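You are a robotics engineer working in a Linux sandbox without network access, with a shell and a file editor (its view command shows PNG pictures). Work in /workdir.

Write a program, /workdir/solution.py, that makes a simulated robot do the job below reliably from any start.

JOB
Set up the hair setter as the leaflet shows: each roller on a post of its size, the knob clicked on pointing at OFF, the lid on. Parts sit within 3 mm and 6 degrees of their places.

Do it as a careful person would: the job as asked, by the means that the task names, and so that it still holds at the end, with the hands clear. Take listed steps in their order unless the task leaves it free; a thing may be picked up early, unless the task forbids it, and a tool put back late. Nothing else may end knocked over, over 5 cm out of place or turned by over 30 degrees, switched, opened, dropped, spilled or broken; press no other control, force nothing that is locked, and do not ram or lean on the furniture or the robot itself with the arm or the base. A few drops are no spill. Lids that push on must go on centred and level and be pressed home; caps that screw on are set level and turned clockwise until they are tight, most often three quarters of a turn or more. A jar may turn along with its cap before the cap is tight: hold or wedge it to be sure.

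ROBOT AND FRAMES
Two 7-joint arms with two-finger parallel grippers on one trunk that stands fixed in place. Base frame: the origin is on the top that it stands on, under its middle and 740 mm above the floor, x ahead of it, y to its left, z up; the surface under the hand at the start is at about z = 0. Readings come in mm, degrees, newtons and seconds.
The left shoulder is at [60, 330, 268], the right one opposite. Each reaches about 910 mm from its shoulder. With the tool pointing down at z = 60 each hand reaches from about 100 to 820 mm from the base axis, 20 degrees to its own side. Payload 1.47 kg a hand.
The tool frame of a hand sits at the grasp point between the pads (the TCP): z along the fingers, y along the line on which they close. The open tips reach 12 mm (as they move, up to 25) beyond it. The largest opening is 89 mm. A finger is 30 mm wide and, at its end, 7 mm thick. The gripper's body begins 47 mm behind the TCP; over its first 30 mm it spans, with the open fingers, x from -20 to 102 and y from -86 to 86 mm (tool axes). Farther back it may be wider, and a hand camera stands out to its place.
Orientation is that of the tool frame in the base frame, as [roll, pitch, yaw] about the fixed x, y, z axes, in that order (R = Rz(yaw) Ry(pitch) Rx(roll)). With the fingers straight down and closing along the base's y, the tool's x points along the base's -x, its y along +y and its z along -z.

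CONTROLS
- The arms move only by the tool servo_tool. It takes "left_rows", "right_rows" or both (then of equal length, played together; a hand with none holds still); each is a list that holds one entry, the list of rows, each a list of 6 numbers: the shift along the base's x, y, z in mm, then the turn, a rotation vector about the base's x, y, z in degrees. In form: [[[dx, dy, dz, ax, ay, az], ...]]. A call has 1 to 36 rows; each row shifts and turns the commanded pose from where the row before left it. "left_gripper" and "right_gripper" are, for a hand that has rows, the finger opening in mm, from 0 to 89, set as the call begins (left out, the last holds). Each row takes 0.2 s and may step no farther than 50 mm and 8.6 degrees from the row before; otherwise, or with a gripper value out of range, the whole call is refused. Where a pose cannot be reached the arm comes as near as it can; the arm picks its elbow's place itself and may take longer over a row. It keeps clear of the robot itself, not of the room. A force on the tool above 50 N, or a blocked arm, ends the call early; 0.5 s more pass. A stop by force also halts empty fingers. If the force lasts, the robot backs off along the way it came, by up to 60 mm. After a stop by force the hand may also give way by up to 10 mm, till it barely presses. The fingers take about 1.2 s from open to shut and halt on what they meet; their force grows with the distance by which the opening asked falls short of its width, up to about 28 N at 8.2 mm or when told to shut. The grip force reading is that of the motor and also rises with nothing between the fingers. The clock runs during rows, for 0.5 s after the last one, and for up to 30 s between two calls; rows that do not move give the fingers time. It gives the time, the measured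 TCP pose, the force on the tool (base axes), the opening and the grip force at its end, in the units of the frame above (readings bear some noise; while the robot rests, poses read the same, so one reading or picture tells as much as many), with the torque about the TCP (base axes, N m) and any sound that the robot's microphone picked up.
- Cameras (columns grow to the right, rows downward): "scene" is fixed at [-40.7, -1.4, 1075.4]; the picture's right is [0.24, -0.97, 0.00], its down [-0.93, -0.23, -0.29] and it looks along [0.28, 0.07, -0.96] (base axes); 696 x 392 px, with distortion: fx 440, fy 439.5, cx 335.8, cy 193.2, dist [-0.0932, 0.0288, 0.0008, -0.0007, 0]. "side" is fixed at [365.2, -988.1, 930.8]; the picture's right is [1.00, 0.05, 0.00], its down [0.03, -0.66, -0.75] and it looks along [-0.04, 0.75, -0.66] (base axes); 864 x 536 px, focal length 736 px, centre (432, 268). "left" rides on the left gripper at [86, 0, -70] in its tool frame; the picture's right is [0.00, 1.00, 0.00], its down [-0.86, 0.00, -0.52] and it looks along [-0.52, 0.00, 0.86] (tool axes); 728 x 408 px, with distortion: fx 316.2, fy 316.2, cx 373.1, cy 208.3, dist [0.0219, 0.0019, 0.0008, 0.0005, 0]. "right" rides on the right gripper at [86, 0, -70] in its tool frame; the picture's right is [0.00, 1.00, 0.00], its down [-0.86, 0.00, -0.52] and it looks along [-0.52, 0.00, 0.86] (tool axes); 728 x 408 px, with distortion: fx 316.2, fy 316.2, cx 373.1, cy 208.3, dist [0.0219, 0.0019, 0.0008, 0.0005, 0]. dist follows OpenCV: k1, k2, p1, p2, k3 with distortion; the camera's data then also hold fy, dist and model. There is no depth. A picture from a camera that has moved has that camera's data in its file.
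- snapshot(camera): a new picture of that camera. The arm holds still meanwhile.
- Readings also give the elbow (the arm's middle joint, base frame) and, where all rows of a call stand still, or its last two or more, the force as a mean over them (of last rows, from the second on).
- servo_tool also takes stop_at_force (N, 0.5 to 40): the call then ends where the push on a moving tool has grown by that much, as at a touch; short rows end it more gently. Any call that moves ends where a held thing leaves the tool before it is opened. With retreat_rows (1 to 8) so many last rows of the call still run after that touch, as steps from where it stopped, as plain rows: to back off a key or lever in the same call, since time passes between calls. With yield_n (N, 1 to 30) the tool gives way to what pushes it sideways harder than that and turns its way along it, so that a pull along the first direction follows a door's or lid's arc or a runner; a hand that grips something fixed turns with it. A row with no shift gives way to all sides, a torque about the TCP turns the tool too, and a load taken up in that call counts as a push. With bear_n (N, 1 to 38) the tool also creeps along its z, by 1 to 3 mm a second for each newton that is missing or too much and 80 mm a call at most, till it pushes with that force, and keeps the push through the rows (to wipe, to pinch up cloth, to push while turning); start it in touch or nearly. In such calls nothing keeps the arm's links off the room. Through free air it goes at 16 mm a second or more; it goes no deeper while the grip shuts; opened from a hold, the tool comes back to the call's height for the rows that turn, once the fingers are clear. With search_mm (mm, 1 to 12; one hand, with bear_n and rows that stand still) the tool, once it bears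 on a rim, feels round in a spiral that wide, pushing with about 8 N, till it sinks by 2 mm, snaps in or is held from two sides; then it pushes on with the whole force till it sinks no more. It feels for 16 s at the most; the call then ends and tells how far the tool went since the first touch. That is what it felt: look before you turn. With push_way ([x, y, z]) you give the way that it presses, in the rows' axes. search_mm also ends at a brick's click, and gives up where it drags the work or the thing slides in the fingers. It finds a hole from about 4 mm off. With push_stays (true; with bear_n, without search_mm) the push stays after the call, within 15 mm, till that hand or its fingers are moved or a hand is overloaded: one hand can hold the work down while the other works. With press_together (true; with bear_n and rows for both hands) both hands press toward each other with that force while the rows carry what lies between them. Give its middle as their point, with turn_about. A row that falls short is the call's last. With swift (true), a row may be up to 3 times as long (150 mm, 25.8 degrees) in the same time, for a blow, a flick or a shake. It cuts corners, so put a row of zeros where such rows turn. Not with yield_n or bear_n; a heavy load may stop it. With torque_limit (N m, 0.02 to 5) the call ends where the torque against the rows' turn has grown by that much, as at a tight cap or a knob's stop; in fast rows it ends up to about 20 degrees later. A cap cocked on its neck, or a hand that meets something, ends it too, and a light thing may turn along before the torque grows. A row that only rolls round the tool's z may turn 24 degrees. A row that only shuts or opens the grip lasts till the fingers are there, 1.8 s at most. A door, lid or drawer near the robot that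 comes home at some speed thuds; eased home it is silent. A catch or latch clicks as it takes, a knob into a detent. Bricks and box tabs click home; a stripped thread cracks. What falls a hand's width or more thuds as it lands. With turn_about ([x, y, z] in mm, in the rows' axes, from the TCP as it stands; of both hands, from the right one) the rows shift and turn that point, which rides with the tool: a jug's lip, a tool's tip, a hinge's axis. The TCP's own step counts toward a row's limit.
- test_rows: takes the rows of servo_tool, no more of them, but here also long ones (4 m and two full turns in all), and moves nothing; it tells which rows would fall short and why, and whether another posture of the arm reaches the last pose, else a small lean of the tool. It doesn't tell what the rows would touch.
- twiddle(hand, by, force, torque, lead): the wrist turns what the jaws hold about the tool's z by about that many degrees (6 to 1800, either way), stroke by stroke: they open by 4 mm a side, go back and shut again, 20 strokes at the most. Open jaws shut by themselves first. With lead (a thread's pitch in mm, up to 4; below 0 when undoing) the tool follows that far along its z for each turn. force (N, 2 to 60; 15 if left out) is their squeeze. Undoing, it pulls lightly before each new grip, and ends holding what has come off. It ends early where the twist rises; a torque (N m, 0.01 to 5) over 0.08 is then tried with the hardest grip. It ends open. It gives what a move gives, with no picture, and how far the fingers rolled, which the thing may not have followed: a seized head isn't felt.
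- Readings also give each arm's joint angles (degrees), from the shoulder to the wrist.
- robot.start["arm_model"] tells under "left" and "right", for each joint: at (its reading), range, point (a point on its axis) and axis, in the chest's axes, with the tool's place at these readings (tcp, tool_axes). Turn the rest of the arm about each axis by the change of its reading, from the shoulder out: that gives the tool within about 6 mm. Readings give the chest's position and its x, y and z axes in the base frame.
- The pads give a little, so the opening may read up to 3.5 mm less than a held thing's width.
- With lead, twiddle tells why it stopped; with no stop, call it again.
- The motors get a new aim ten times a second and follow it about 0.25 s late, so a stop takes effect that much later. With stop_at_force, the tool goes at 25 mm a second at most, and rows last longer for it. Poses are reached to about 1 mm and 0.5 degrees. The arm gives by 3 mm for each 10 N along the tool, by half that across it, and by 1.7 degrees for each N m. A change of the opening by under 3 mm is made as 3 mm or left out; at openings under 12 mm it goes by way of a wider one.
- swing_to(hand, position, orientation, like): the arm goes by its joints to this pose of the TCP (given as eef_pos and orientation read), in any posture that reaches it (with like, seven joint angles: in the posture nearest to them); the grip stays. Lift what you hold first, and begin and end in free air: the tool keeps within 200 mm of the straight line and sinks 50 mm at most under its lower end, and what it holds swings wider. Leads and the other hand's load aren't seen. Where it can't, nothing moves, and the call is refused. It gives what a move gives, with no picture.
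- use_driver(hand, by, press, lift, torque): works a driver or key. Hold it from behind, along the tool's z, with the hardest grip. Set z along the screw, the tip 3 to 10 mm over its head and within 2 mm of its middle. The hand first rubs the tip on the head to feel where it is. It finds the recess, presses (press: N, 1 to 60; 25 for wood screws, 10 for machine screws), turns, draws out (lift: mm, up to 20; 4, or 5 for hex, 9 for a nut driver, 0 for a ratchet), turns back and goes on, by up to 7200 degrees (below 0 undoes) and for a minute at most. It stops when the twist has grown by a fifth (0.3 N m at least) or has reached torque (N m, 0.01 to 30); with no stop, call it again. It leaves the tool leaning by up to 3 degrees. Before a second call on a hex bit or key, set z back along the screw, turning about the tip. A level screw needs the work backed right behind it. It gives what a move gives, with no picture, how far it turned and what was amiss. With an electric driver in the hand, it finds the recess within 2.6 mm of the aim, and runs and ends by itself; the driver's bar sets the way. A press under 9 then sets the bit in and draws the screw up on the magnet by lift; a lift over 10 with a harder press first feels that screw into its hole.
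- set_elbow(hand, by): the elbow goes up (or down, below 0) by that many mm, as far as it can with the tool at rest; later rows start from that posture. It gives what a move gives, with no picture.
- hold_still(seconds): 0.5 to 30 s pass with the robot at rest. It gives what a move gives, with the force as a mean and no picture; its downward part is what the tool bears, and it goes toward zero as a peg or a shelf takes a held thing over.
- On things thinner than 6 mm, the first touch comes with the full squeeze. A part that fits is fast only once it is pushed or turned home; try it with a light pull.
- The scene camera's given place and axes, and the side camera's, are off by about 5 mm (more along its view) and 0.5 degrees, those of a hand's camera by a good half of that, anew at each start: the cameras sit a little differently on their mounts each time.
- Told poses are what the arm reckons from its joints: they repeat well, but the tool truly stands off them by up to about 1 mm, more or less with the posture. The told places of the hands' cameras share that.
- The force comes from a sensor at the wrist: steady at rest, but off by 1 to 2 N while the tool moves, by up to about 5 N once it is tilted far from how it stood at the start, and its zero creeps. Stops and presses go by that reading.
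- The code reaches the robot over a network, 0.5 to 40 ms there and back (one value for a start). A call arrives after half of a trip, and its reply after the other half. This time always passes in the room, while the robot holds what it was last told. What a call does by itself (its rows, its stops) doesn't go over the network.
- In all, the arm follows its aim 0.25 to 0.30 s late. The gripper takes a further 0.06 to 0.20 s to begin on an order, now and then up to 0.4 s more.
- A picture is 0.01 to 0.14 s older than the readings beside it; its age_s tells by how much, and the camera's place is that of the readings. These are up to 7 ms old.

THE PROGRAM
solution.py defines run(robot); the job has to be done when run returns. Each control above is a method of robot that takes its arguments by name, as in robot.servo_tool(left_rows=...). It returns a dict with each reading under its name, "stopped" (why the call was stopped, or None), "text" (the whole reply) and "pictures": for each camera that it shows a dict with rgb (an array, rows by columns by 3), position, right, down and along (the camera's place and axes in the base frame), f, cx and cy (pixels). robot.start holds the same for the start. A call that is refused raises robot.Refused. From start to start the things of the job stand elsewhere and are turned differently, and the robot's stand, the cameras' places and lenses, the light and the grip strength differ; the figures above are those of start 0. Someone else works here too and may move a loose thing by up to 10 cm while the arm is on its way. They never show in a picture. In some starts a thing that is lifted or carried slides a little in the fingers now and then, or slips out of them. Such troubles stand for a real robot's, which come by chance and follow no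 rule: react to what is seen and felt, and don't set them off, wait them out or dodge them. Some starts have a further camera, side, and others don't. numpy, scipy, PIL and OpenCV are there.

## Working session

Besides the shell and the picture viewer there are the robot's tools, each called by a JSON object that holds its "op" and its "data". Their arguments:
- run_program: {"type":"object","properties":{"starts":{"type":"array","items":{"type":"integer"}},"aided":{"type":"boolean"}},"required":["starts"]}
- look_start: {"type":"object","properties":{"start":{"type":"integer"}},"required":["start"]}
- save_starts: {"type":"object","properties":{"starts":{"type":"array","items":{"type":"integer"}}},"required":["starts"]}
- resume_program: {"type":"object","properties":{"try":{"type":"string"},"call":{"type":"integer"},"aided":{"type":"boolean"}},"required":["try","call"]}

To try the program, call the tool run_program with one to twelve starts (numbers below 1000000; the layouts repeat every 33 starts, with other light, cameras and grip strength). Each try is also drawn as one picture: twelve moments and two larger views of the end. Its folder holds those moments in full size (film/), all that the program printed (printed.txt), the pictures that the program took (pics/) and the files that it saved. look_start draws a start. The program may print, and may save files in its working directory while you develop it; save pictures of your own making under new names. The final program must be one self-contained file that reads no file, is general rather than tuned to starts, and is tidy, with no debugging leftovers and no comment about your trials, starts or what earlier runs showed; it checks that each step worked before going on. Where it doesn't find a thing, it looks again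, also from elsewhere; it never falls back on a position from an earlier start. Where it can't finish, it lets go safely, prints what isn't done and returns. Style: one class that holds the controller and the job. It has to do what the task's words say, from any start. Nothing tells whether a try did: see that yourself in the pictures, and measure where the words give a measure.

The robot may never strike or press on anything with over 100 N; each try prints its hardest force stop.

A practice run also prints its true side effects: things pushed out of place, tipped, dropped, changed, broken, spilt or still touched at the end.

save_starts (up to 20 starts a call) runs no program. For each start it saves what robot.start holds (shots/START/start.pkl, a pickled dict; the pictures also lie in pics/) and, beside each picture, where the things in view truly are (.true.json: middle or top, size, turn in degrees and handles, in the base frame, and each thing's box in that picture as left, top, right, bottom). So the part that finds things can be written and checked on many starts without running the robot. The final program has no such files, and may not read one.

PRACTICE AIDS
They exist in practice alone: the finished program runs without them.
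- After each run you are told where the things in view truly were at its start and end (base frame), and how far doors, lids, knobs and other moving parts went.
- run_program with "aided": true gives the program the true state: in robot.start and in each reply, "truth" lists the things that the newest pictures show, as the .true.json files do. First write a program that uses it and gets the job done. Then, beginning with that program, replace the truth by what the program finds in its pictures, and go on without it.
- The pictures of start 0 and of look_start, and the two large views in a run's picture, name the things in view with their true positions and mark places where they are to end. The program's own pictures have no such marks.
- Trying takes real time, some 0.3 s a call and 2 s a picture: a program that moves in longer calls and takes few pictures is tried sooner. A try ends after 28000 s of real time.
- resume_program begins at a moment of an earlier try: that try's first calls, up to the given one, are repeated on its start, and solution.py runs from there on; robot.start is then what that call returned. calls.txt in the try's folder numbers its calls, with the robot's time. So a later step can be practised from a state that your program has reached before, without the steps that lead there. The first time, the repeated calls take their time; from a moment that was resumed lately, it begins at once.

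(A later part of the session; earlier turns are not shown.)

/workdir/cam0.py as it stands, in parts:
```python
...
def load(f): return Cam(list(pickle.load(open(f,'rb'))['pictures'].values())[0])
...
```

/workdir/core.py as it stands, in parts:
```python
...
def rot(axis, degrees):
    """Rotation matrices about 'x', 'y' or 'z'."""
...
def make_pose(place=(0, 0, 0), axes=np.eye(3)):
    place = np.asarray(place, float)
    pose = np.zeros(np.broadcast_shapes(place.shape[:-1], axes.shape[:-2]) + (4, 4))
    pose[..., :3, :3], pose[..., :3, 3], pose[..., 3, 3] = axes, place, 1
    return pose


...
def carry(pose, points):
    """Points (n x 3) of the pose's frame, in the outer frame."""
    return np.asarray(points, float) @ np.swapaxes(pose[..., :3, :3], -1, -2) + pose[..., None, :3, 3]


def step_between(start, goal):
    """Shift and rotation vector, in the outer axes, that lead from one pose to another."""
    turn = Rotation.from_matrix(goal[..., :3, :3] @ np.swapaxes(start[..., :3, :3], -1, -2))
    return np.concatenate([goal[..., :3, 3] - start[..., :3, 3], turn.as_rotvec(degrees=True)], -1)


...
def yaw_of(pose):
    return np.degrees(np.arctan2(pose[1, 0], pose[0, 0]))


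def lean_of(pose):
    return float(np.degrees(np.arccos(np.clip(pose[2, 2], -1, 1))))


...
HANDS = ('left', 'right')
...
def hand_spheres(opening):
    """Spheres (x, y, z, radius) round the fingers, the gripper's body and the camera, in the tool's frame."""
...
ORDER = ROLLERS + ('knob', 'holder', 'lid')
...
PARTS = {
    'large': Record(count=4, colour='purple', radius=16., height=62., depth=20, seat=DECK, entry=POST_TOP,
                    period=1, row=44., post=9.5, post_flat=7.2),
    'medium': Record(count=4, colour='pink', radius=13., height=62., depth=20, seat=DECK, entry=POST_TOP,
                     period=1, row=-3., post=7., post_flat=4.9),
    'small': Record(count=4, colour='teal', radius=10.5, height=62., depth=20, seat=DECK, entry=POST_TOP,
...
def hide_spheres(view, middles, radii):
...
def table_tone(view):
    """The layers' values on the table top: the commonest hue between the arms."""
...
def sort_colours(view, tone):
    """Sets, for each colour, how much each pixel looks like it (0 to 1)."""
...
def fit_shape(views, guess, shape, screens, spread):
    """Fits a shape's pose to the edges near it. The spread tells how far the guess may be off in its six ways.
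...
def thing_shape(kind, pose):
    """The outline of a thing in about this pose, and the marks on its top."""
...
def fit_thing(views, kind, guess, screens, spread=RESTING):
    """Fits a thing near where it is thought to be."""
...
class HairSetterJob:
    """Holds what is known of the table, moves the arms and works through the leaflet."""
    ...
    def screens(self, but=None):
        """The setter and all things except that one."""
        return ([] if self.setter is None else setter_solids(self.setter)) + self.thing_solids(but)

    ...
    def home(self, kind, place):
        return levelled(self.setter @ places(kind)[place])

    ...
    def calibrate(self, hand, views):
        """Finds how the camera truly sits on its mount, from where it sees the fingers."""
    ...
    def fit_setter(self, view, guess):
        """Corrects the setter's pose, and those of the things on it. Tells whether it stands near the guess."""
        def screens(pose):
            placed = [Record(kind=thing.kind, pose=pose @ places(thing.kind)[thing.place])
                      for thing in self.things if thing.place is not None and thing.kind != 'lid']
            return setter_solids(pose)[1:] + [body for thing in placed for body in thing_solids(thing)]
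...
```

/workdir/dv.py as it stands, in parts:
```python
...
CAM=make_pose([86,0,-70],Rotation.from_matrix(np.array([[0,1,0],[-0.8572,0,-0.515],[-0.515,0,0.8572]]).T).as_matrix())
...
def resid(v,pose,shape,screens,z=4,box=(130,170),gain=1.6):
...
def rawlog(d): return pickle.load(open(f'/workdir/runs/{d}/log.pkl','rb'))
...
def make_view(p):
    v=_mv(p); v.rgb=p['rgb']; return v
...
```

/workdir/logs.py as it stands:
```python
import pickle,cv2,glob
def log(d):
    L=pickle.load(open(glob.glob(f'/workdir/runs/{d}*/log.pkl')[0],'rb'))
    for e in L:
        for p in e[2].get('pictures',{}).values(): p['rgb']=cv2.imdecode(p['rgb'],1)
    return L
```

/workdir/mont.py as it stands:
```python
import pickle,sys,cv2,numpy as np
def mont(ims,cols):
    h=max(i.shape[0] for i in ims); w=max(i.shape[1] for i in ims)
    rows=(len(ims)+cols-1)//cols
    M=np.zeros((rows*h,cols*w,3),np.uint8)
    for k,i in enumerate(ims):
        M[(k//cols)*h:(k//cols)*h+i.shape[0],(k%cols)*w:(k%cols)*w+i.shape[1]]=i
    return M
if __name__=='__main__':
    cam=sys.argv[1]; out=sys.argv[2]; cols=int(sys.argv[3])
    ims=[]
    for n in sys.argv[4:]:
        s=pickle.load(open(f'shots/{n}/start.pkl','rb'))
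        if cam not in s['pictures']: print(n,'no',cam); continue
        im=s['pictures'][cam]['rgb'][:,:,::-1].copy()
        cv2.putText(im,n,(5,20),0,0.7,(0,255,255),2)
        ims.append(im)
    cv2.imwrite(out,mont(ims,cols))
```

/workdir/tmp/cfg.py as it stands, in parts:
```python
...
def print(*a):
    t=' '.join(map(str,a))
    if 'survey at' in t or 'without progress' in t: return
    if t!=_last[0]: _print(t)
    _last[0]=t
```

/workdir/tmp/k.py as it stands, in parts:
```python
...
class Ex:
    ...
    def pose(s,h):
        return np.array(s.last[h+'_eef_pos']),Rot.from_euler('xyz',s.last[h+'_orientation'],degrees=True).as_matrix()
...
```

View /workdir/runs/023_start201/film.png

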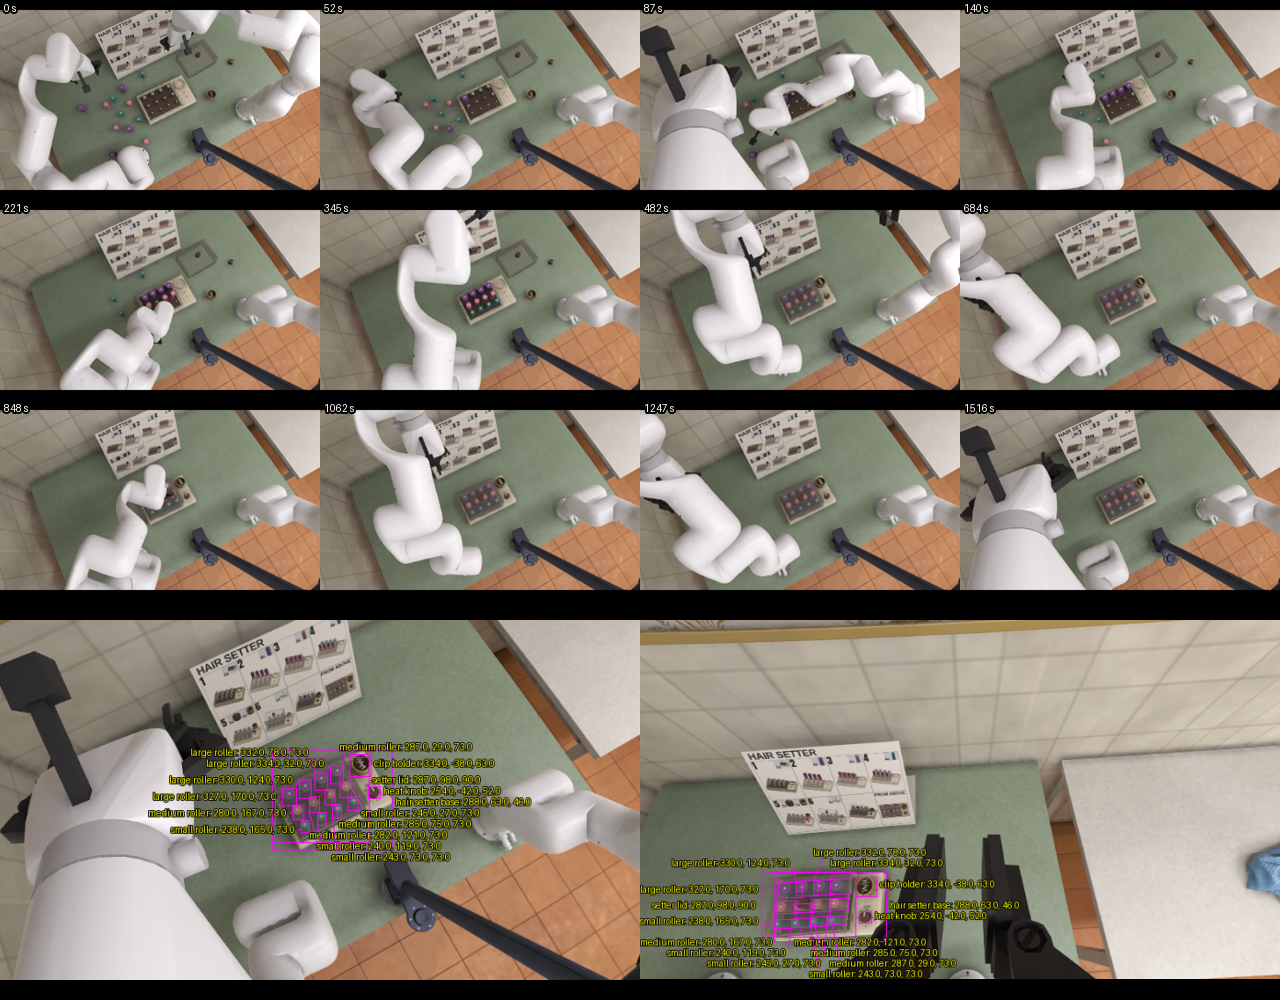

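```bash
cd /workdir && ls runs/023_start201; ls runs/023_start201/pics | wc -l; sed -n 310,400p runs/023_start201/calls.txt | cut -c1-200; cat rec.py dbg_tail.py; cat dv.py
```

```text
calls.txt
film
film.png
pics
printed.txt
solution.py
624
310 409.8 s servo_tool
311 409.8 s snapshot
312 410.1 s test_rows
313 411.7 s servo_tool
314 411.7 s snapshot
315 414.1 s servo_tool
316 415.2 s servo_tool
317 416.9 s servo_tool
318 416.9 s snapshot
319 418.8 s servo_tool
320 420.7 s swing_to
321 421.6 s servo_tool
322 421.6 s snapshot
323 421.8 s test_rows
324 423.5 s servo_tool
325 423.5 s snapshot
326 425.7 s servo_tool
327 427.2 s servo_tool
328 429.2 s servo_tool
329 431.7 s swing_to
330 432.6 s servo_tool
331 432.6 s snapshot
332 432.9 s test_rows
333 434.2 s servo_tool
334 434.2 s snapshot
335 436.5 s servo_tool
336 437.6 s servo_tool
337 439.3 s servo_tool
338 439.3 s snapshot
339 441.2 s servo_tool
340 441.9 s swing_to
341 442.9 s servo_tool
342 442.9 s snapshot
343 445.2 s swing_to
344 447.1 s servo_tool
345 447.1 s snapshot
346 449.2 s servo_tool
347 449.2 s snapshot
348 454.0 s swing_to
349 456.1 s servo_tool
350 456.1 s snapshot
351 458.1 s servo_tool
352 458.1 s snapshot
353 466.9 s swing_to
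354 468.2 s servo_tool
355 470.5 s swing_to
356 471.4 s servo_tool
357 471.4 s snapshot
358 475.5 s swing_to
359 477.6 s servo_tool
360 477.6 s snapshot
361 479.6 s servo_tool
362 479.7 s snapshot
363 482.1 s swing_to
364 483.6 s servo_tool
365 483.6 s snapshot
366 485.6 s servo_tool
367 485.6 s snapshot
368 495.0 s swing_to
369 496.9 s servo_tool
370 499.6 s swing_to
371 499.6 s snapshot
372 501.5 s swing_to
373 501.5 s snapshot
374 503.3 s swing_to
375 503.3 s snapshot
376 505.9 s swing_to
377 509.6 s swing_to
378 510.5 s servo_tool
379 510.5 s snapshot
380 512.9 s servo_tool
381 512.9 s snapshot
382 521.8 s servo_tool
383 524.3 s swing_to
384 524.3 s snapshot
385 526.1 s swing_to
386 526.1 s snapshot
387 527.9 s swing_to
388 527.9 s snapshot
389 531.7 s swing_to
390 533.6 s servo_tool
391 533.6 s snapshot
392 535.7 s servo_tool
393 535.7 s snapshot
394 547.8 s swing_to
395 548.6 s swing_to
396 548.6 s snapshot
397 550.3 s swing_to
398 550.4 s snapshot
399 552.2 s swing_to
400 552.2 s snapshot


import pickle as _pk, time as _tm
class Rec:
    def __init__(s,r):
        s._r=r; s.Refused=r.Refused; s.start=r.start; s.log=[('start',{},s._slim(r.start),0)]; s.t0=_tm.time(); s.truth=r.start.get('truth')
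    def _slim(s,v):
        v=dict(v); v['pictures']={k:{a:(cv2.imencode('.png',b)[1] if a=='rgb' else b) for a,b in p.items()} for k,p in v.get('pictures',{}).items() if k!='side'}
        return v
    def __getattr__(s,n):
        def f(**kw):
            try: v=getattr(s._r,n)(**kw)
            except s.Refused as e:
                s.log.append((n,kw,{'refused':str(e)},_tm.time()-s.t0)); raise
            s.truth=v.get('truth',s.truth)
            s.log.append((n,kw,s._slim(v),_tm.time()-s.t0)); return v
        return f
    def note(s,tag,**kw): s.log.append(('note',dict(kw,tag=tag),{},_tm.time()-s.t0))
    def save(s): _pk.dump(s.log,open('log.pkl','wb'))
import sys as _sys, copy as _cp, traceback as _tb
class Dbg(HairSetterJob):
    extra=()
    def step(s):
        s.robot.note('step',job=_cp.deepcopy({k:v for k,v in vars(s).items() if k not in('robot','state')}))
        n=sum(t.place is not None for t in s.things)
        if n in s.extra and not s.load: s.extra=[e for e in s.extra if e!=n]; raise RuntimeError('forced')
        r=super().step()
        if not r: print('  step without progress',len(s.robot.log),s.steps_left()[:1])
        return r
    def survey(s):
        if s.setter is not None: print('  survey at',len(s.robot.log),s.state['t'])
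        s.robot.note('survey',job=_cp.deepcopy({k:v for k,v in vars(s).items() if k not in('robot','state')}))
        super().survey()
def _wrap(robot):
    global is_sound
    old=is_sound
    def is_sound(fit,*a):
        f=_sys._getframe(1); loc=f.f_locals
        kind=getattr(loc.get('other') or loc.get('thing'),'kind',None)
        if not getattr(fit,'noted',0): robot.note('fit',where=f.f_code.co_name,kind=kind,main=loc.get('other') is loc.get('thing'),**vars(fit))
        fit.noted=1
        return old(fit,*a)
def run(robot):
    robot=Rec(robot); _wrap(robot); j=Dbg(robot)
    try: j.work()
    except Exception: print(_tb.format_exc()[-900:])
    print('t',j.state['t'],'real',round(_tm.time()-robot.t0)); robot.save()
from core import *
import core,pickle
from mont import mont
np.set_printoptions(precision=2,suppress=True,linewidth=200)
def tpose(t):
    R=rot('z',t['yaw']); c=np.array(t['centre'],float); c[2]=t['foot_top_z'][0]
    P=make_pose(c,R)
    return P@make_pose([-36,0,0]) if 'base' in t['name'] else P
KIND={'large roller':'large','medium roller':'medium','small roller':'small','clip holder':'holder','setter lid':'lid','heat knob':'knob'}
def overlay(v,items,z=2,box=None,gain=1.4):
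    im=cv2.resize(np.clip(v.rgb[:,:,::-1]*gain,0,255).astype(np.uint8),None,fx=z,fy=z,interpolation=cv2.INTER_CUBIC); al=[]
    for pose,shape,screens in items:
        e=shape(v,carry(np.linalg.inv(pose),[v.pose[:3,3]])[0]); P=carry(pose,e[:,:3]); ok=in_sight(v,P,screens); uv=project(v,P)
        ok&=sample(v.free,uv)>.99
        for p in uv[ok]: cv2.circle(im,tuple(((p+.5)*z*16-8).astype(int)),14,(0,0,255),-1,cv2.LINE_AA,4); al.append(p)
    if box is not None and al:
        c=((np.min(al,0)+np.max(al,0))/2*z).astype(int); x=int(np.clip(c[0]-box[0]//2,0,im.shape[1]-box[0])); y=int(np.clip(c[1]-box[1]//2,0,im.shape[0]-box[1])); im=im[y:y+box[1],x:x+box[0]]
    return im
CAM=make_pose([86,0,-70],Rotation.from_matrix(np.array([[0,1,0],[-0.8572,0,-0.515],[-0.515,0,0.8572]]).T).as_matrix())
from logs import log
class Replay:
    """rebuilds the views of a logged run"""
    def __init__(s,L): s.start=L[0][2]
    def snapshot(s,camera): return s.pic
def replay(d,keep=None):
    L=log(d); r=Replay(L); j=HairSetterJob(r); out=[]; tr=L[0][2].get('truth')
    for i,(n,a,v,_) in enumerate(L):
        tr=v.get('truth',tr)
        if n=='snapshot' and keep is not None and i not in keep and len(out)>=4: continue
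        if n=='snapshot': r.pic=v; w=j.look(a['camera']); w.i=i; w.camera=a['camera']; w.truth=tr; w.state=j.state; out.append(w)
        elif 'left_eef_pos' in v: j.state=v
    return L,out,j
def resid(v,pose,shape,screens,z=4,box=(130,170),gain=1.6):
    e=shape(v,carry(np.linalg.inv(pose),[v.pose[:3,3]])[0]); P=carry(pose,e[:,:3]); ok=in_sight(v,P,screens)&(sample(v.free,project(v,P))>.99); e=e[ok]; uv=project(v,P[ok])
    c=((uv.min(0)+uv.max(0))/2-np.array(box)/2).astype(int).clip(0,[728-box[0],408-box[1]])
    im=cv2.resize(np.clip(v.rgb[c[1]:c[1]+box[1],c[0]:c[0]+box[0],::-1]*gain,0,255).astype(np.uint8),None,fx=z,fy=z,interpolation=cv2.INTER_CUBIC)
    d,_=edge_responses(unmasked(v),pose,lambda *a:e,[],3)
    for p,r in zip(uv,d):
        o=(r.argmax()-6)/2; col=(255,255,255) if r.max()<.15 else (0,255,0) if abs(o)<1 else (0,0,255) if o>0 else (255,100,0)
        cv2.circle(im,tuple(((p-c+.5)*z*16-8).astype(int)),24,col,-1,cv2.LINE_AA,4)
    return im
def rawlog(d): return pickle.load(open(f'/workdir/runs/{d}/log.pkl','rb'))
def at(L,idx,load=None):
    """job as it was at the last note before idx[0], and the views at the given log indices"""
    r=Replay(L); j=HairSetterJob(r); out=[]; tr=L[0][2].get('truth')
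    first=next(a['job'] for n,a,v,_ in L if n=='note' and a['tag']=='step')
    for i,(n,a,v,_) in enumerate(L[:max(idx)+1]):
        tr=v.get('truth',tr)
        if n=='note' and 'job' in a and (i<=min(idx) or load=='follow'):
            vars(j).update(pickle.loads(pickle.dumps(a['job']))); j.mounts=j.mounts or first['mounts']; j.tones=first['tones']
        if 'left_eef_pos' in v: j.state=v
        if i in idx:
            h=a['camera']; p=dict(v['pictures'][h]); p['rgb']=cv2.imdecode(p['rgb'],1); r.pic={'pictures':{h:p}}
            w=j.look(h); w.i=i; w.camera=h; w.truth=tr; w.state=j.state; out.append(w)
    return j,out
def snaps(L,a=0,b=10**9): return [i for i,e in enumerate(L) if e[0]=='snapshot' and a<=i<b]
def job_at(d,idx):
    L=rawlog(d); j=HairSetterJob(Replay(L))
    for i,(n,a,v,_) in enumerate(L[:idx+1]):
        if n=='note' and 'job' in a: vars(j).update(a['job'])
        if 'left_eef_pos' in v: j.state=v
    return j
_mv=core.make_view
def make_view(p):
    v=_mv(p); v.rgb=p['rgb']; return v
core.make_view=make_view
```

```bash
cd /workdir && ls runs/023_start201/pics | sed -n 150,190p | tr '\n' ' '; grep -c snapshot <(sed -n 1,338p runs/023_start201/calls.txt); cat mont.py; cat runs/023_start201/pics/$(ls runs/023_start201/pics | grep json | sed -n 85p)
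```

```text
330_right.png 342_left.json 342_left.png 345_left.json 345_left.png 352_left.json 352_left.png 355_left.json 355_left.png 359_left.json 359_left.png 363_left.json 363_left.png 366_left.json 366_left.png 373_left.json 373_left.png 376_left.json 376_left.png 380_left.json 380_left.png 384_left.json 384_left.png 387_left.json 387_left.png 389_left.json 389_left.png 393_right.json 393_right.png 395_right.json 395_right.png 400_right.json 400_right.png 403_left.json 403_left.png 405_left.json 405_left.png 409_right.json 409_right.png 411_right.json 411_right.png 81
import pickle,sys,cv2,numpy as np
def mont(ims,cols):
    h=max(i.shape[0] for i in ims); w=max(i.shape[1] for i in ims)
    rows=(len(ims)+cols-1)//cols
    M=np.zeros((rows*h,cols*w,3),np.uint8)
    for k,i in enumerate(ims):
        M[(k//cols)*h:(k//cols)*h+i.shape[0],(k%cols)*w:(k%cols)*w+i.shape[1]]=i
    return M
if __name__=='__main__':
    cam=sys.argv[1]; out=sys.argv[2]; cols=int(sys.argv[3])
    ims=[]
    for n in sys.argv[4:]:
        s=pickle.load(open(f'shots/{n}/start.pkl','rb'))
        if cam not in s['pictures']: print(n,'no',cam); continue
        im=s['pictures'][cam]['rgb'][:,:,::-1].copy()
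        cv2.putText(im,n,(5,20),0,0.7,(0,255,255),2)
        ims.append(im)
    cv2.imwrite(out,mont(ims,cols))
{"position": [205.6, 70.8, 310.4], "right": [-0.311, 0.9504, -0.0027], "down": [0.8136, 0.2676, 0.5163], "along": [0.4914, 0.1584, -0.8564], "f": 316.2, "cx": 373.1, "cy": 208.3, "fy": 316.2, "dist": [0.0219, 0.0019, 0.0008, 0.0005, 0], "model": "radial", "age_s": 0.024}
```

```bash
cd /workdir && ls runs/023_start201/pics | grep png | sort -n | sed -n '1,6p;78,96p' | tr '\n' ' '; grep -c snapshot runs/023_start201/calls.txt;  ls runs/023_start201/pics | grep -c png
```

```text
000_left.png 000_right.png 000_scene.png 000_side.png 006_left.png 008_left.png 352_left.png 355_left.png 359_left.png 363_left.png 366_left.png 373_left.png 376_left.png 380_left.png 384_left.png 387_left.png 389_left.png 393_right.png 395_right.png 400_right.png 403_left.png 405_left.png 409_right.png 411_right.png 415_left.png 308
312
```

```bash
cd /workdir && python3 -c "
import cv2
from mont import mont
d='runs/023_start201/pics/'
ims=[cv2.imread(d+n+'.png') for n in ['366_left','373_left','376_left','380_left','384_left','400_right']]
cv2.imwrite('tmp/m.png',mont(ims,2))
"
```

```text
(no output)
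```

View /workdir/tmp/m.png

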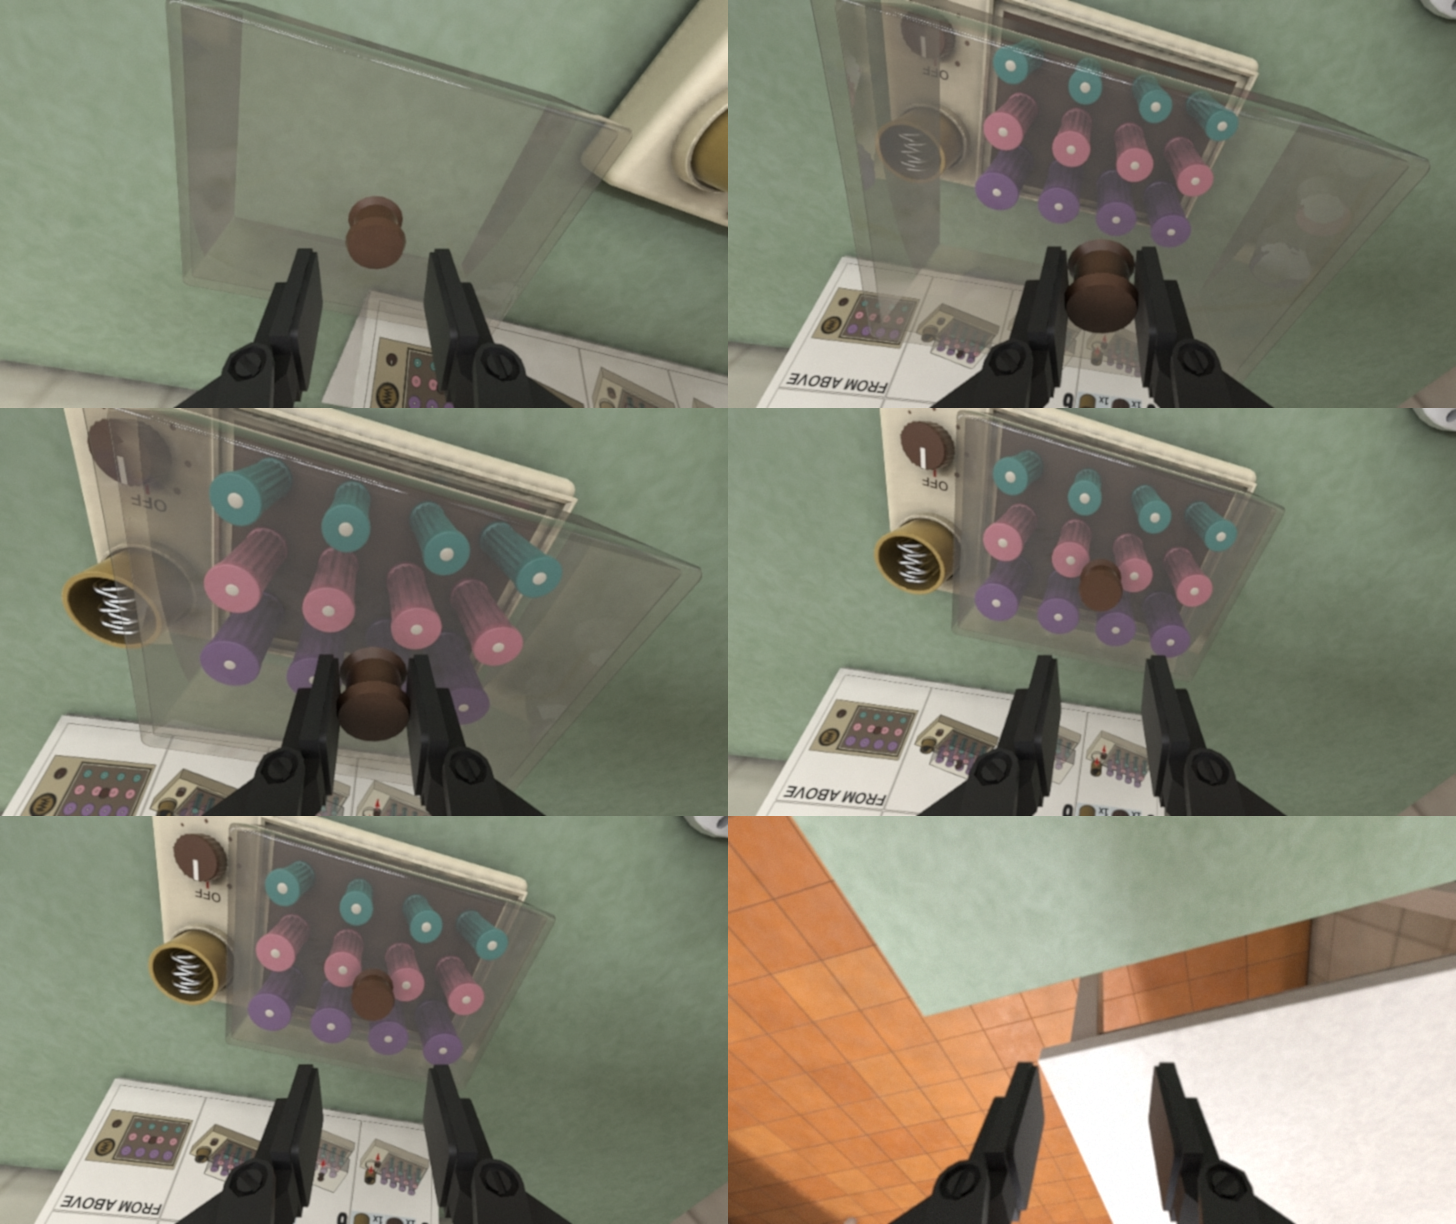

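```bash
cd /workdir && cat > pv.py <<'EOF'
from dv import *
import json,glob,os
def pic(d,n):
    p=json.load(open(f'/workdir/runs/{d}/pics/{n}.json')); p['rgb']=cv2.imread(f'/workdir/runs/{d}/pics/{n}.png')[:,:,::-1].copy(); return p
def names(d,hand=''): return sorted([os.path.basename(f)[:-4] for f in glob.glob(f'/workdir/runs/{d}/pics/*{hand}.png') if '/000_' not in f],key=lambda n:int(n.split('_')[0]))
class Off:
    def __init__(s,d):
        s.d=d; s.mounts={}; s.tones={}
        for h in HANDS:
            ns=names(d,h)[:2]
            vs=[s.view(n,o) for n,o in zip(ns,(88.8,16))]
            HairSetterJob.calibrate(s,h,vs)
    def view(s,n,opening):
        h=n.split('_')[1]; v=make_view(pic(s.d,n)); v.tool=v.pose@np.linalg.inv(CAM); v.opening=opening
        v.pose=v.pose@s.mounts.get(h,np.eye(4)); sp=hand_spheres(opening)
        hide_spheres(v,carry(v.tool,sp[:,:3]),sp[:,3]+1.5)
        if h not in s.tones: s.tones[h]=table_tone(v)
        sort_colours(v,s.tones[h]); return v
EOF
cat > tmp/g1.py <<'EOF'
import sys; sys.path.insert(0,'/workdir')
from pv import *
o=Off('023_start201'); print(o.mounts)
j=HairSetterJob.__new__(HairSetterJob)
j.setter=make_pose([288,63,0],rot('z',-87))@make_pose([-36,0,0])
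j.things=[Record(kind=k,pose=j.home(k,p),place=p) for k in ORDER for p in range(PARTS[k].count)]
ims=[]
for n,op in (('380_left',34),('384_left',42)):
    v=o.view(n,op); print(j.fit_setter(v,j.setter),j.setter[:3,3],yaw_of(j.setter),lean_of(j.setter))
    t=j.things[-1]
    fit=fit_thing([v],'lid',t.pose,j.screens(t)[1:],(2,2,3,1,1,4)); print(step_between(t.pose,fit.pose),fit.share,fit.count)
    sh=thing_shape('lid',t.pose)
    f2=fit_shape([v],t.pose,sh,j.screens(t)[1:],(2,2,3,1,1,4)); print(step_between(t.pose,f2.pose),f2.share,f2.count)
    ims.append(resid(v,fit.pose,sh,j.screens(t)[1:],z=2,box=(400,300)))
cv2.imwrite('tmp/m.png',mont(ims,2))
EOF
OMP_NUM_THREADS=1 python3 tmp/g1.py
```

```text
{'left': array([[ 1.  , -0.01, -0.  ,  1.07],
       [ 0.01,  1.  ,  0.  , -1.74],
       [ 0.  , -0.  ,  1.  , -2.41],
       [ 0.  ,  0.  ,  0.  ,  1.  ]]), 'right': array([[ 1.  ,  0.  ,  0.  ,  1.87],
       [-0.  ,  1.  , -0.  , -0.18],
       [-0.  ,  0.  ,  1.  ,  1.93],
       [ 0.  ,  0.  ,  0.  ,  1.  ]])}
True [286.95  97.08   0.86] -87.27893034076165 0.3077974590759239
[ 1.08 -0.35  0.18  0.03 -0.37  0.19] 0.5642857142857143 79
[ 0.96 -0.38  0.13  0.01 -0.27  0.15] 0.5785714285714286 81
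True [287.18  97.16   0.56] -87.2669932504358 0.21924159333215334
[ 0.77 -0.44  0.09 -0.03 -0.3   0.13] 0.5416666666666666 78
[ 0.68 -0.46  0.09 -0.04 -0.24  0.12] 0.5486111111111112 79
```

View /workdir/tmp/m.png

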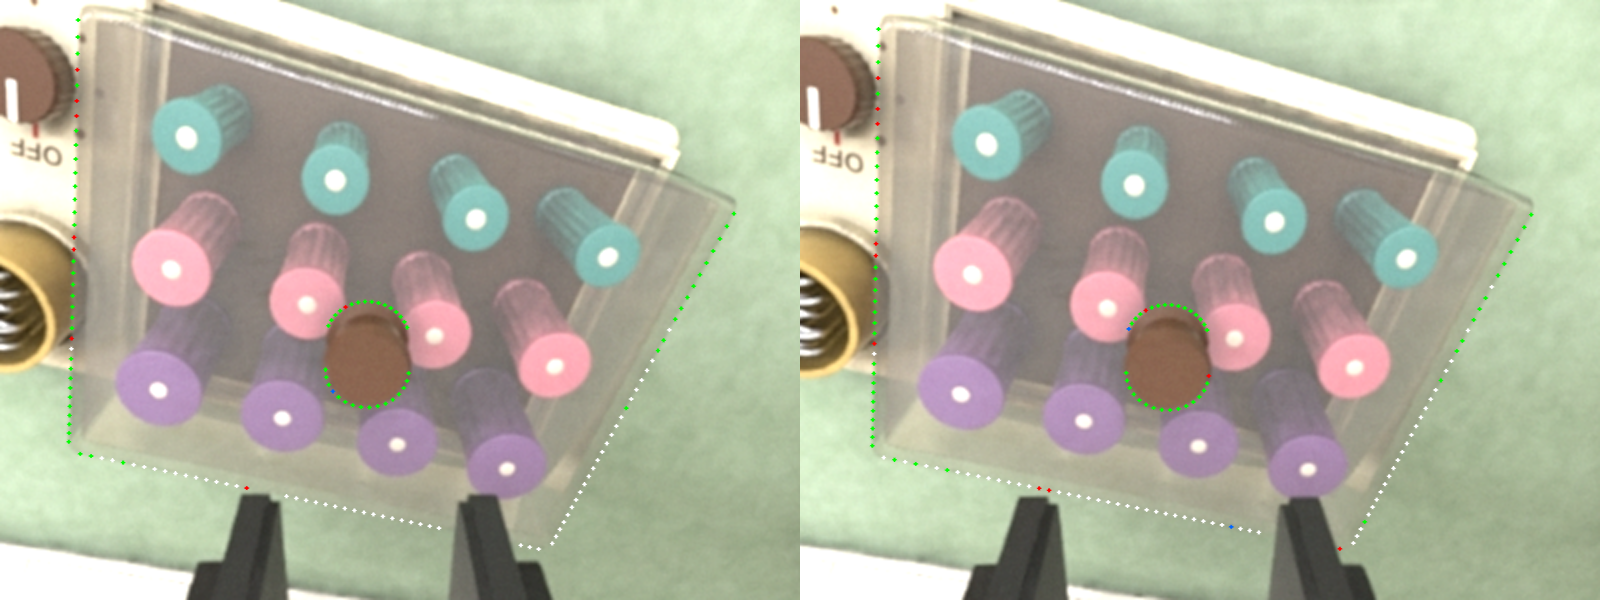

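```bash
cd /workdir && cat > tmp/g2.py <<'EOF'
import sys; sys.path.insert(0,'/workdir')
from pv import *
import collections
S=collections.defaultdict(list)
for d in sorted(glob.glob('/workdir/runs/0[12][0-9]_start*/log.pkl')):
    n=d.split('/')[-2]
    if n[:3] not in('019','020'): continue
    L=rawlog(n)
    for e in L:
        if e[0]=='note' and e[1]['tag']=='fit':
            a=e[1]
            if a['where'] in('confirm','align','fit_setter') or a['where']=='inspect' and not a['main'] or True:
                S[(a['where'],a['kind'],a['main'])].append(a['share'])
for k in sorted(S,key=str): print(k,len(S[k]),np.sort(S[k])[:8],np.median(S[k]).round(2))
EOF
OMP_NUM_THREADS=1 python3 tmp/g2.py; python3 -c "
import cv2
from mont import mont
d='runs/023_start201/pics/'
import glob,os
ns=sorted([os.path.basename(f)[:-4] for f in glob.glob(d+'*.png')],key=lambda n:int(n.split('_')[0]))
print(ns[84:104])
ims=[cv2.imread(d+n+'.png') for n in ['387_left','393_right','415_left',ns[97]]]
cv2.imwrite('tmp/m.png',mont(ims,2))
"
```

```text
('align', None, True) 725 [0.62 0.66 0.67 0.68 0.69 0.69 0.7  0.71] 0.89
('confirm', 'holder', False) 24 [0.91 0.93 0.95 0.95 0.95 0.95 0.96 0.96] 0.98
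('confirm', 'knob', False) 48 [0.85 0.91 0.91 0.91 0.91 0.92 0.93 0.93] 0.96
('confirm', 'large', False) 96 [0.84 0.85 0.88 0.89 0.89 0.9  0.9  0.91] 0.96
('confirm', 'lid', False) 24 [0.72 0.78 0.79 0.79 0.81 0.82 0.82 0.84] 0.87
('confirm', 'medium', False) 96 [0.85 0.86 0.86 0.87 0.88 0.88 0.89 0.89] 0.95
('confirm', 'small', False) 96 [0.88 0.89 0.9  0.91 0.91 0.92 0.93 0.93] 0.97
('find_things', 'holder', False) 42 [1. 1. 1. 1. 1. 1. 1. 1.] 1.0
('find_things', 'knob', False) 40 [0.89 0.92 0.92 0.95 0.96 0.96 0.99 0.99] 1.0
('find_things', 'large', False) 111 [0.   0.63 0.9  0.92 0.94 0.94 0.97 0.97] 1.0
('find_things', 'lid', False) 44 [0.87 0.88 0.89 0.89 0.89 0.89 0.89 0.9 ] 0.93
('find_things', 'medium', False) 129 [0.94 0.97 0.97 0.98 0.98 0.98 0.98 0.98] 1.0
('find_things', 'small', False) 154 [0.96 0.96 0.99 0.99 0.99 0.99 0.99 1.  ] 1.0
('fit_fallen', None, True) 13 [0.9  0.91 0.91 0.91 0.92 0.92 0.92 0.93] 0.92
('fit_setter', None, True) 1155 [0.61 0.62 0.65 0.65 0.69 0.7  0.74 0.75] 0.95
('inspect', 'holder', False) 111 [0. 0. 0. 0. 0. 0. 0. 0.] 1.0
('inspect', 'knob', False) 56 [0.91 0.92 0.92 0.94 0.94 0.94 0.94 0.95] 0.99
('inspect', 'large', False) 334 [0. 0. 0. 0. 0. 0. 0. 0.] 0.95
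('inspect', 'lid', False) 97 [0.   0.   0.   0.   0.2  0.39 0.61 0.76] 0.97
('inspect', 'medium', False) 985 [0. 0. 0. 0. 0. 0. 0. 0.] 0.95
('inspect', 'small', False) 1532 [0. 0. 0. 0. 0. 0. 0. 0.] 0.97
['380_left', '384_left', '387_left', '389_left', '393_right', '395_right', '400_right', '403_left', '405_left', '409_right', '411_right', '415_left', '417_left', '419_left', '424_left', '426_left', '429_left', '431_left', '433_left', '436_right']
```

View /workdir/tmp/m.png

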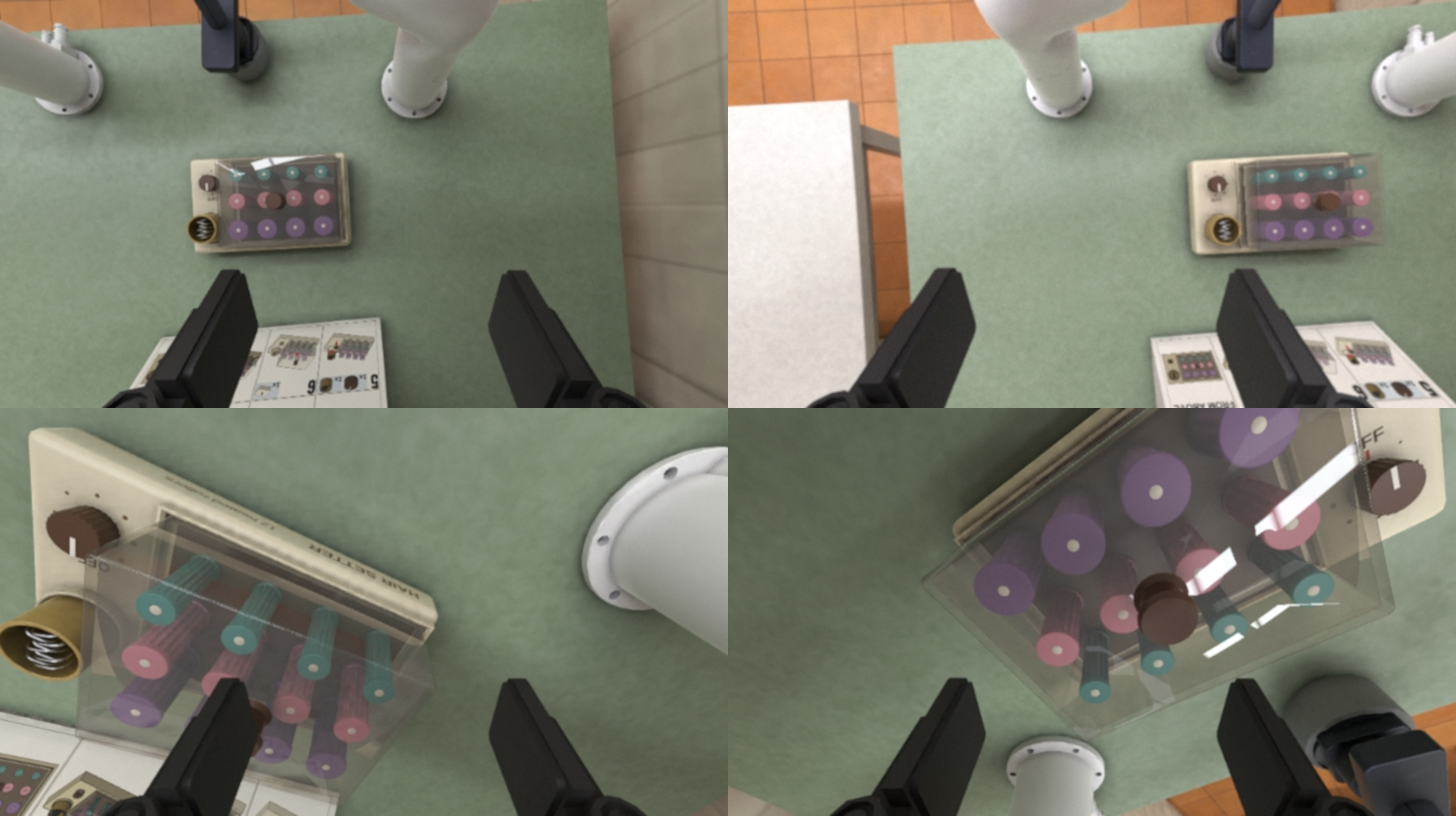

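```bash
cd /workdir && cat > tmp/g3.py <<'EOF'
import sys; sys.path.insert(0,'/workdir')
from pv import *
import collections
S=collections.defaultdict(list)
for d in sorted(glob.glob('/workdir/runs/0[12][0-9]_start*/log.pkl')):
    n=d.split('/')[-2]
    if n[:3] not in('019','020'): continue
    L=rawlog(n); cur=None;k=0
    for i,e in enumerate(L):
        if e[0]=='note' and e[1]['tag']=='step':
            j=e[1]['job']; cur=sum(t.place is not None for t in j['things']);k=0
        if e[0]=='note' and e[1]['tag']=='fit' and e[1]['where']=='fit_setter':
            S[(cur if cur and cur>11 else 0,min(k,2))].append((round(e[1]['share'],2),n,i,e[1]['count'],e[1]['doubt'][:2].max().round(2))); k+=1
for k in sorted(S): print(k,len(S[k]),[tuple(map(str,x)) for x in sorted(S[k])[:4]])
EOF
OMP_NUM_THREADS=1 python3 tmp/g3.py; tail -45 runs/023_start226/calls.txt | awk '{printf "%s:%s:%s ",$1,$2,$4}'; ls runs/023_start226/pics | grep png | sort -n | tail -14 | tr '\n' ' '
```

```text
(0, 0) 328 [('0.65', '019_start103', '565', '13', '1.75'), ('0.8', '020_start138', '60', '175', '0.2'), ('0.82', '020_start154', '218', '329', '0.14'), ('0.83', '019_start162', '14', '456', '0.27')]
(0, 1) 289 [('0.65', '019_start103', '566', '13', '1.82'), ('0.84', '019_start149', '414', '370', '0.15'), ('0.84', '020_start138', '65', '173', '0.19'), ('0.84', '020_start154', '223', '319', '0.13')]
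(0, 2) 289 [('0.81', '019_start103', '567', '483', '0.34'), ('0.82', '020_start138', '343', '84', '0.63'), ('0.83', '020_start164', '191', '359', '0.16'), ('0.84', '019_start158', '74', '456', '0.12')]
(12, 0) 26 [('0.91', '020_start161', '493', '317', '0.17'), ('0.93', '019_start159', '624', '366', '0.13'), ('0.93', '020_start138', '494', '323', '0.16'), ('0.93', '020_start148', '527', '364', '0.12')]
(12, 1) 26 [('0.87', '019_start157', '500', '140', '0.38'), ('0.89', '020_start161', '498', '183', '0.21'), ('0.91', '019_start103', '860', '176', '0.26'), ('0.91', '020_start136', '705', '182', '0.19')]
(12, 2) 26 [('0.89', '020_start161', '503', '325', '0.17'), ('0.92', '019_start159', '634', '369', '0.13'), ('0.93', '019_start149', '541', '369', '0.15'), ('0.93', '019_start153', '539', '255', '0.18')]
(13, 0) 49 [('0.85', '020_start136', '746', '410', '0.34'), ('0.86', '020_start152', '627', '440', '0.33'), ('0.9', '019_start162', '491', '222', '0.23'), ('0.91', '019_start155', '504', '240', '0.18')]
(13, 1) 24 [('0.75', '019_start153', '575', '87', '0.26'), ('0.85', '020_start141', '529', '112', '0.21'), ('0.87', '019_start151', '538', '78', '0.48'), ('0.89', '019_start155', '535', '122', '0.26')]
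(13, 2) 24 [('0.84', '020_start136', '777', '349', '0.14'), ('0.85', '019_start151', '543', '71', '0.61'), ('0.86', '019_start158', '667', '167', '0.31'), ('0.87', '019_start153', '580', '169', '0.3')]
(14, 0) 26 [('0.8', '019_start155', '559', '220', '0.18'), ('0.8', '019_start160', '683', '231', '0.19'), ('0.8', '020_start154', '590', '220', '0.18'), ('0.83', '019_start160', '663', '284', '0.27')]
(14, 1) 24 [('0.61', '020_start154', '595', '108', '0.19'), ('0.74', '020_start161', '571', '184', '0.15'), ('0.78', '020_start163', '585', '139', '0.18'), ('0.8', '020_start143', '609', '160', '0.16')]
(14, 2) 24 [('0.62', '020_start154', '600', '207', '0.18'), ('0.69', '020_start143', '615', '211', '0.17'), ('0.7', '019_start160', '693', '224', '0.19'), ('0.75', '019_start155', '569', '251', '0.16')]
329:477.8:snapshot 330:478.0:snapshot 331:484.1:swing_to 332:486.0:swing_to 333:487.0:servo_tool 334:487.0:snapshot 335:487.3:test_rows 336:489.0:servo_tool 337:489.0:snapshot 338:491.4:servo_tool 339:492.5:servo_tool 340:494.3:servo_tool 341:494.3:snapshot 342:498.6:swing_to 343:500.6:servo_tool 344:500.6:snapshot 345:502.6:servo_tool 346:502.6:snapshot 347:505.3:swing_to 348:506.9:servo_tool 349:506.9:snapshot 350:508.9:servo_tool 351:508.9:snapshot 352:518.1:swing_to 353:519.7:servo_tool 354:522.0:swing_to 355:523.0:servo_tool 356:523.0:snapshot 357:523.1:test_rows 358:524.9:servo_tool 359:524.9:snapshot 360:527.2:servo_tool 361:528.8:servo_tool 362:530.5:servo_tool 363:532.3:swing_to 364:533.3:servo_tool 365:533.3:snapshot 366:533.6:test_rows 367:535.0:servo_tool 368:535.0:snapshot 369:537.4:servo_tool 370:538.8:servo_tool 371:540.5:servo_tool 372:540.5:snapshot 373:543.9:swing_to 367_left.png 368_right.png 372_right.png 375_right.png 380_right.png 383_left.png 385_left.png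 388_right.png 390_right.png 396_right.png 399_right.png 405_right.png 408_right.png 412_right.png 
```

```bash
cd /workdir && sed -n 300,331p runs/023_start226/calls.txt | awk '{printf "%s:%s:%s ",$1,$2,$4}'; ls runs/023_start226/pics | grep png | sort -n | tail -26 | tr '\n' ' '; python3 -c "
import cv2,glob,os
from mont import mont
d='runs/023_start226/pics/'
ns=sorted([os.path.basename(f)[:-4] for f in glob.glob(d+'*.png')],key=lambda n:int(n.split('_')[0]))
ims=[cv2.putText(cv2.resize(cv2.imread(d+n+'.png'),None,fx=.55,fy=.55),n,(5,20),0,.6,(0,255,255),2) for n in ns[-21:-9]]
cv2.imwrite('tmp/m.png',mont(ims,3))
"
```

```text
300:434.4:servo_tool 301:434.4:snapshot 302:436.2:servo_tool 303:438.6:servo_tool 304:441.6:servo_tool 305:444.5:servo_tool 306:446.3:servo_tool 307:450.2:servo_tool 308:452.5:swing_to 309:453.5:servo_tool 310:453.5:snapshot 311:453.7:test_rows 312:455.4:servo_tool 313:455.4:snapshot 314:457.7:servo_tool 315:459.3:servo_tool 316:461.2:servo_tool 317:463.0:swing_to 318:464.7:swing_to 319:465.7:servo_tool 320:465.7:snapshot 321:466.0:test_rows 322:467.6:servo_tool 323:467.6:snapshot 324:469.2:servo_tool 325:474.0:swing_to 326:475.8:servo_tool 327:475.8:snapshot 328:477.8:servo_tool 329:477.8:snapshot 330:478.0:snapshot 331:484.1:swing_to 312_right.png 316_right.png 319_right.png 326_right.png 329_right.png 333_right.png 337_right.png 347_right.png 350_right.png 357_right.png 360_right.png 365_left.png 367_left.png 368_right.png 372_right.png 375_right.png 380_right.png 383_left.png 385_left.png 388_right.png 390_right.png 396_right.png 399_right.png 405_right.png 408_right.png 412_right.png 
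```

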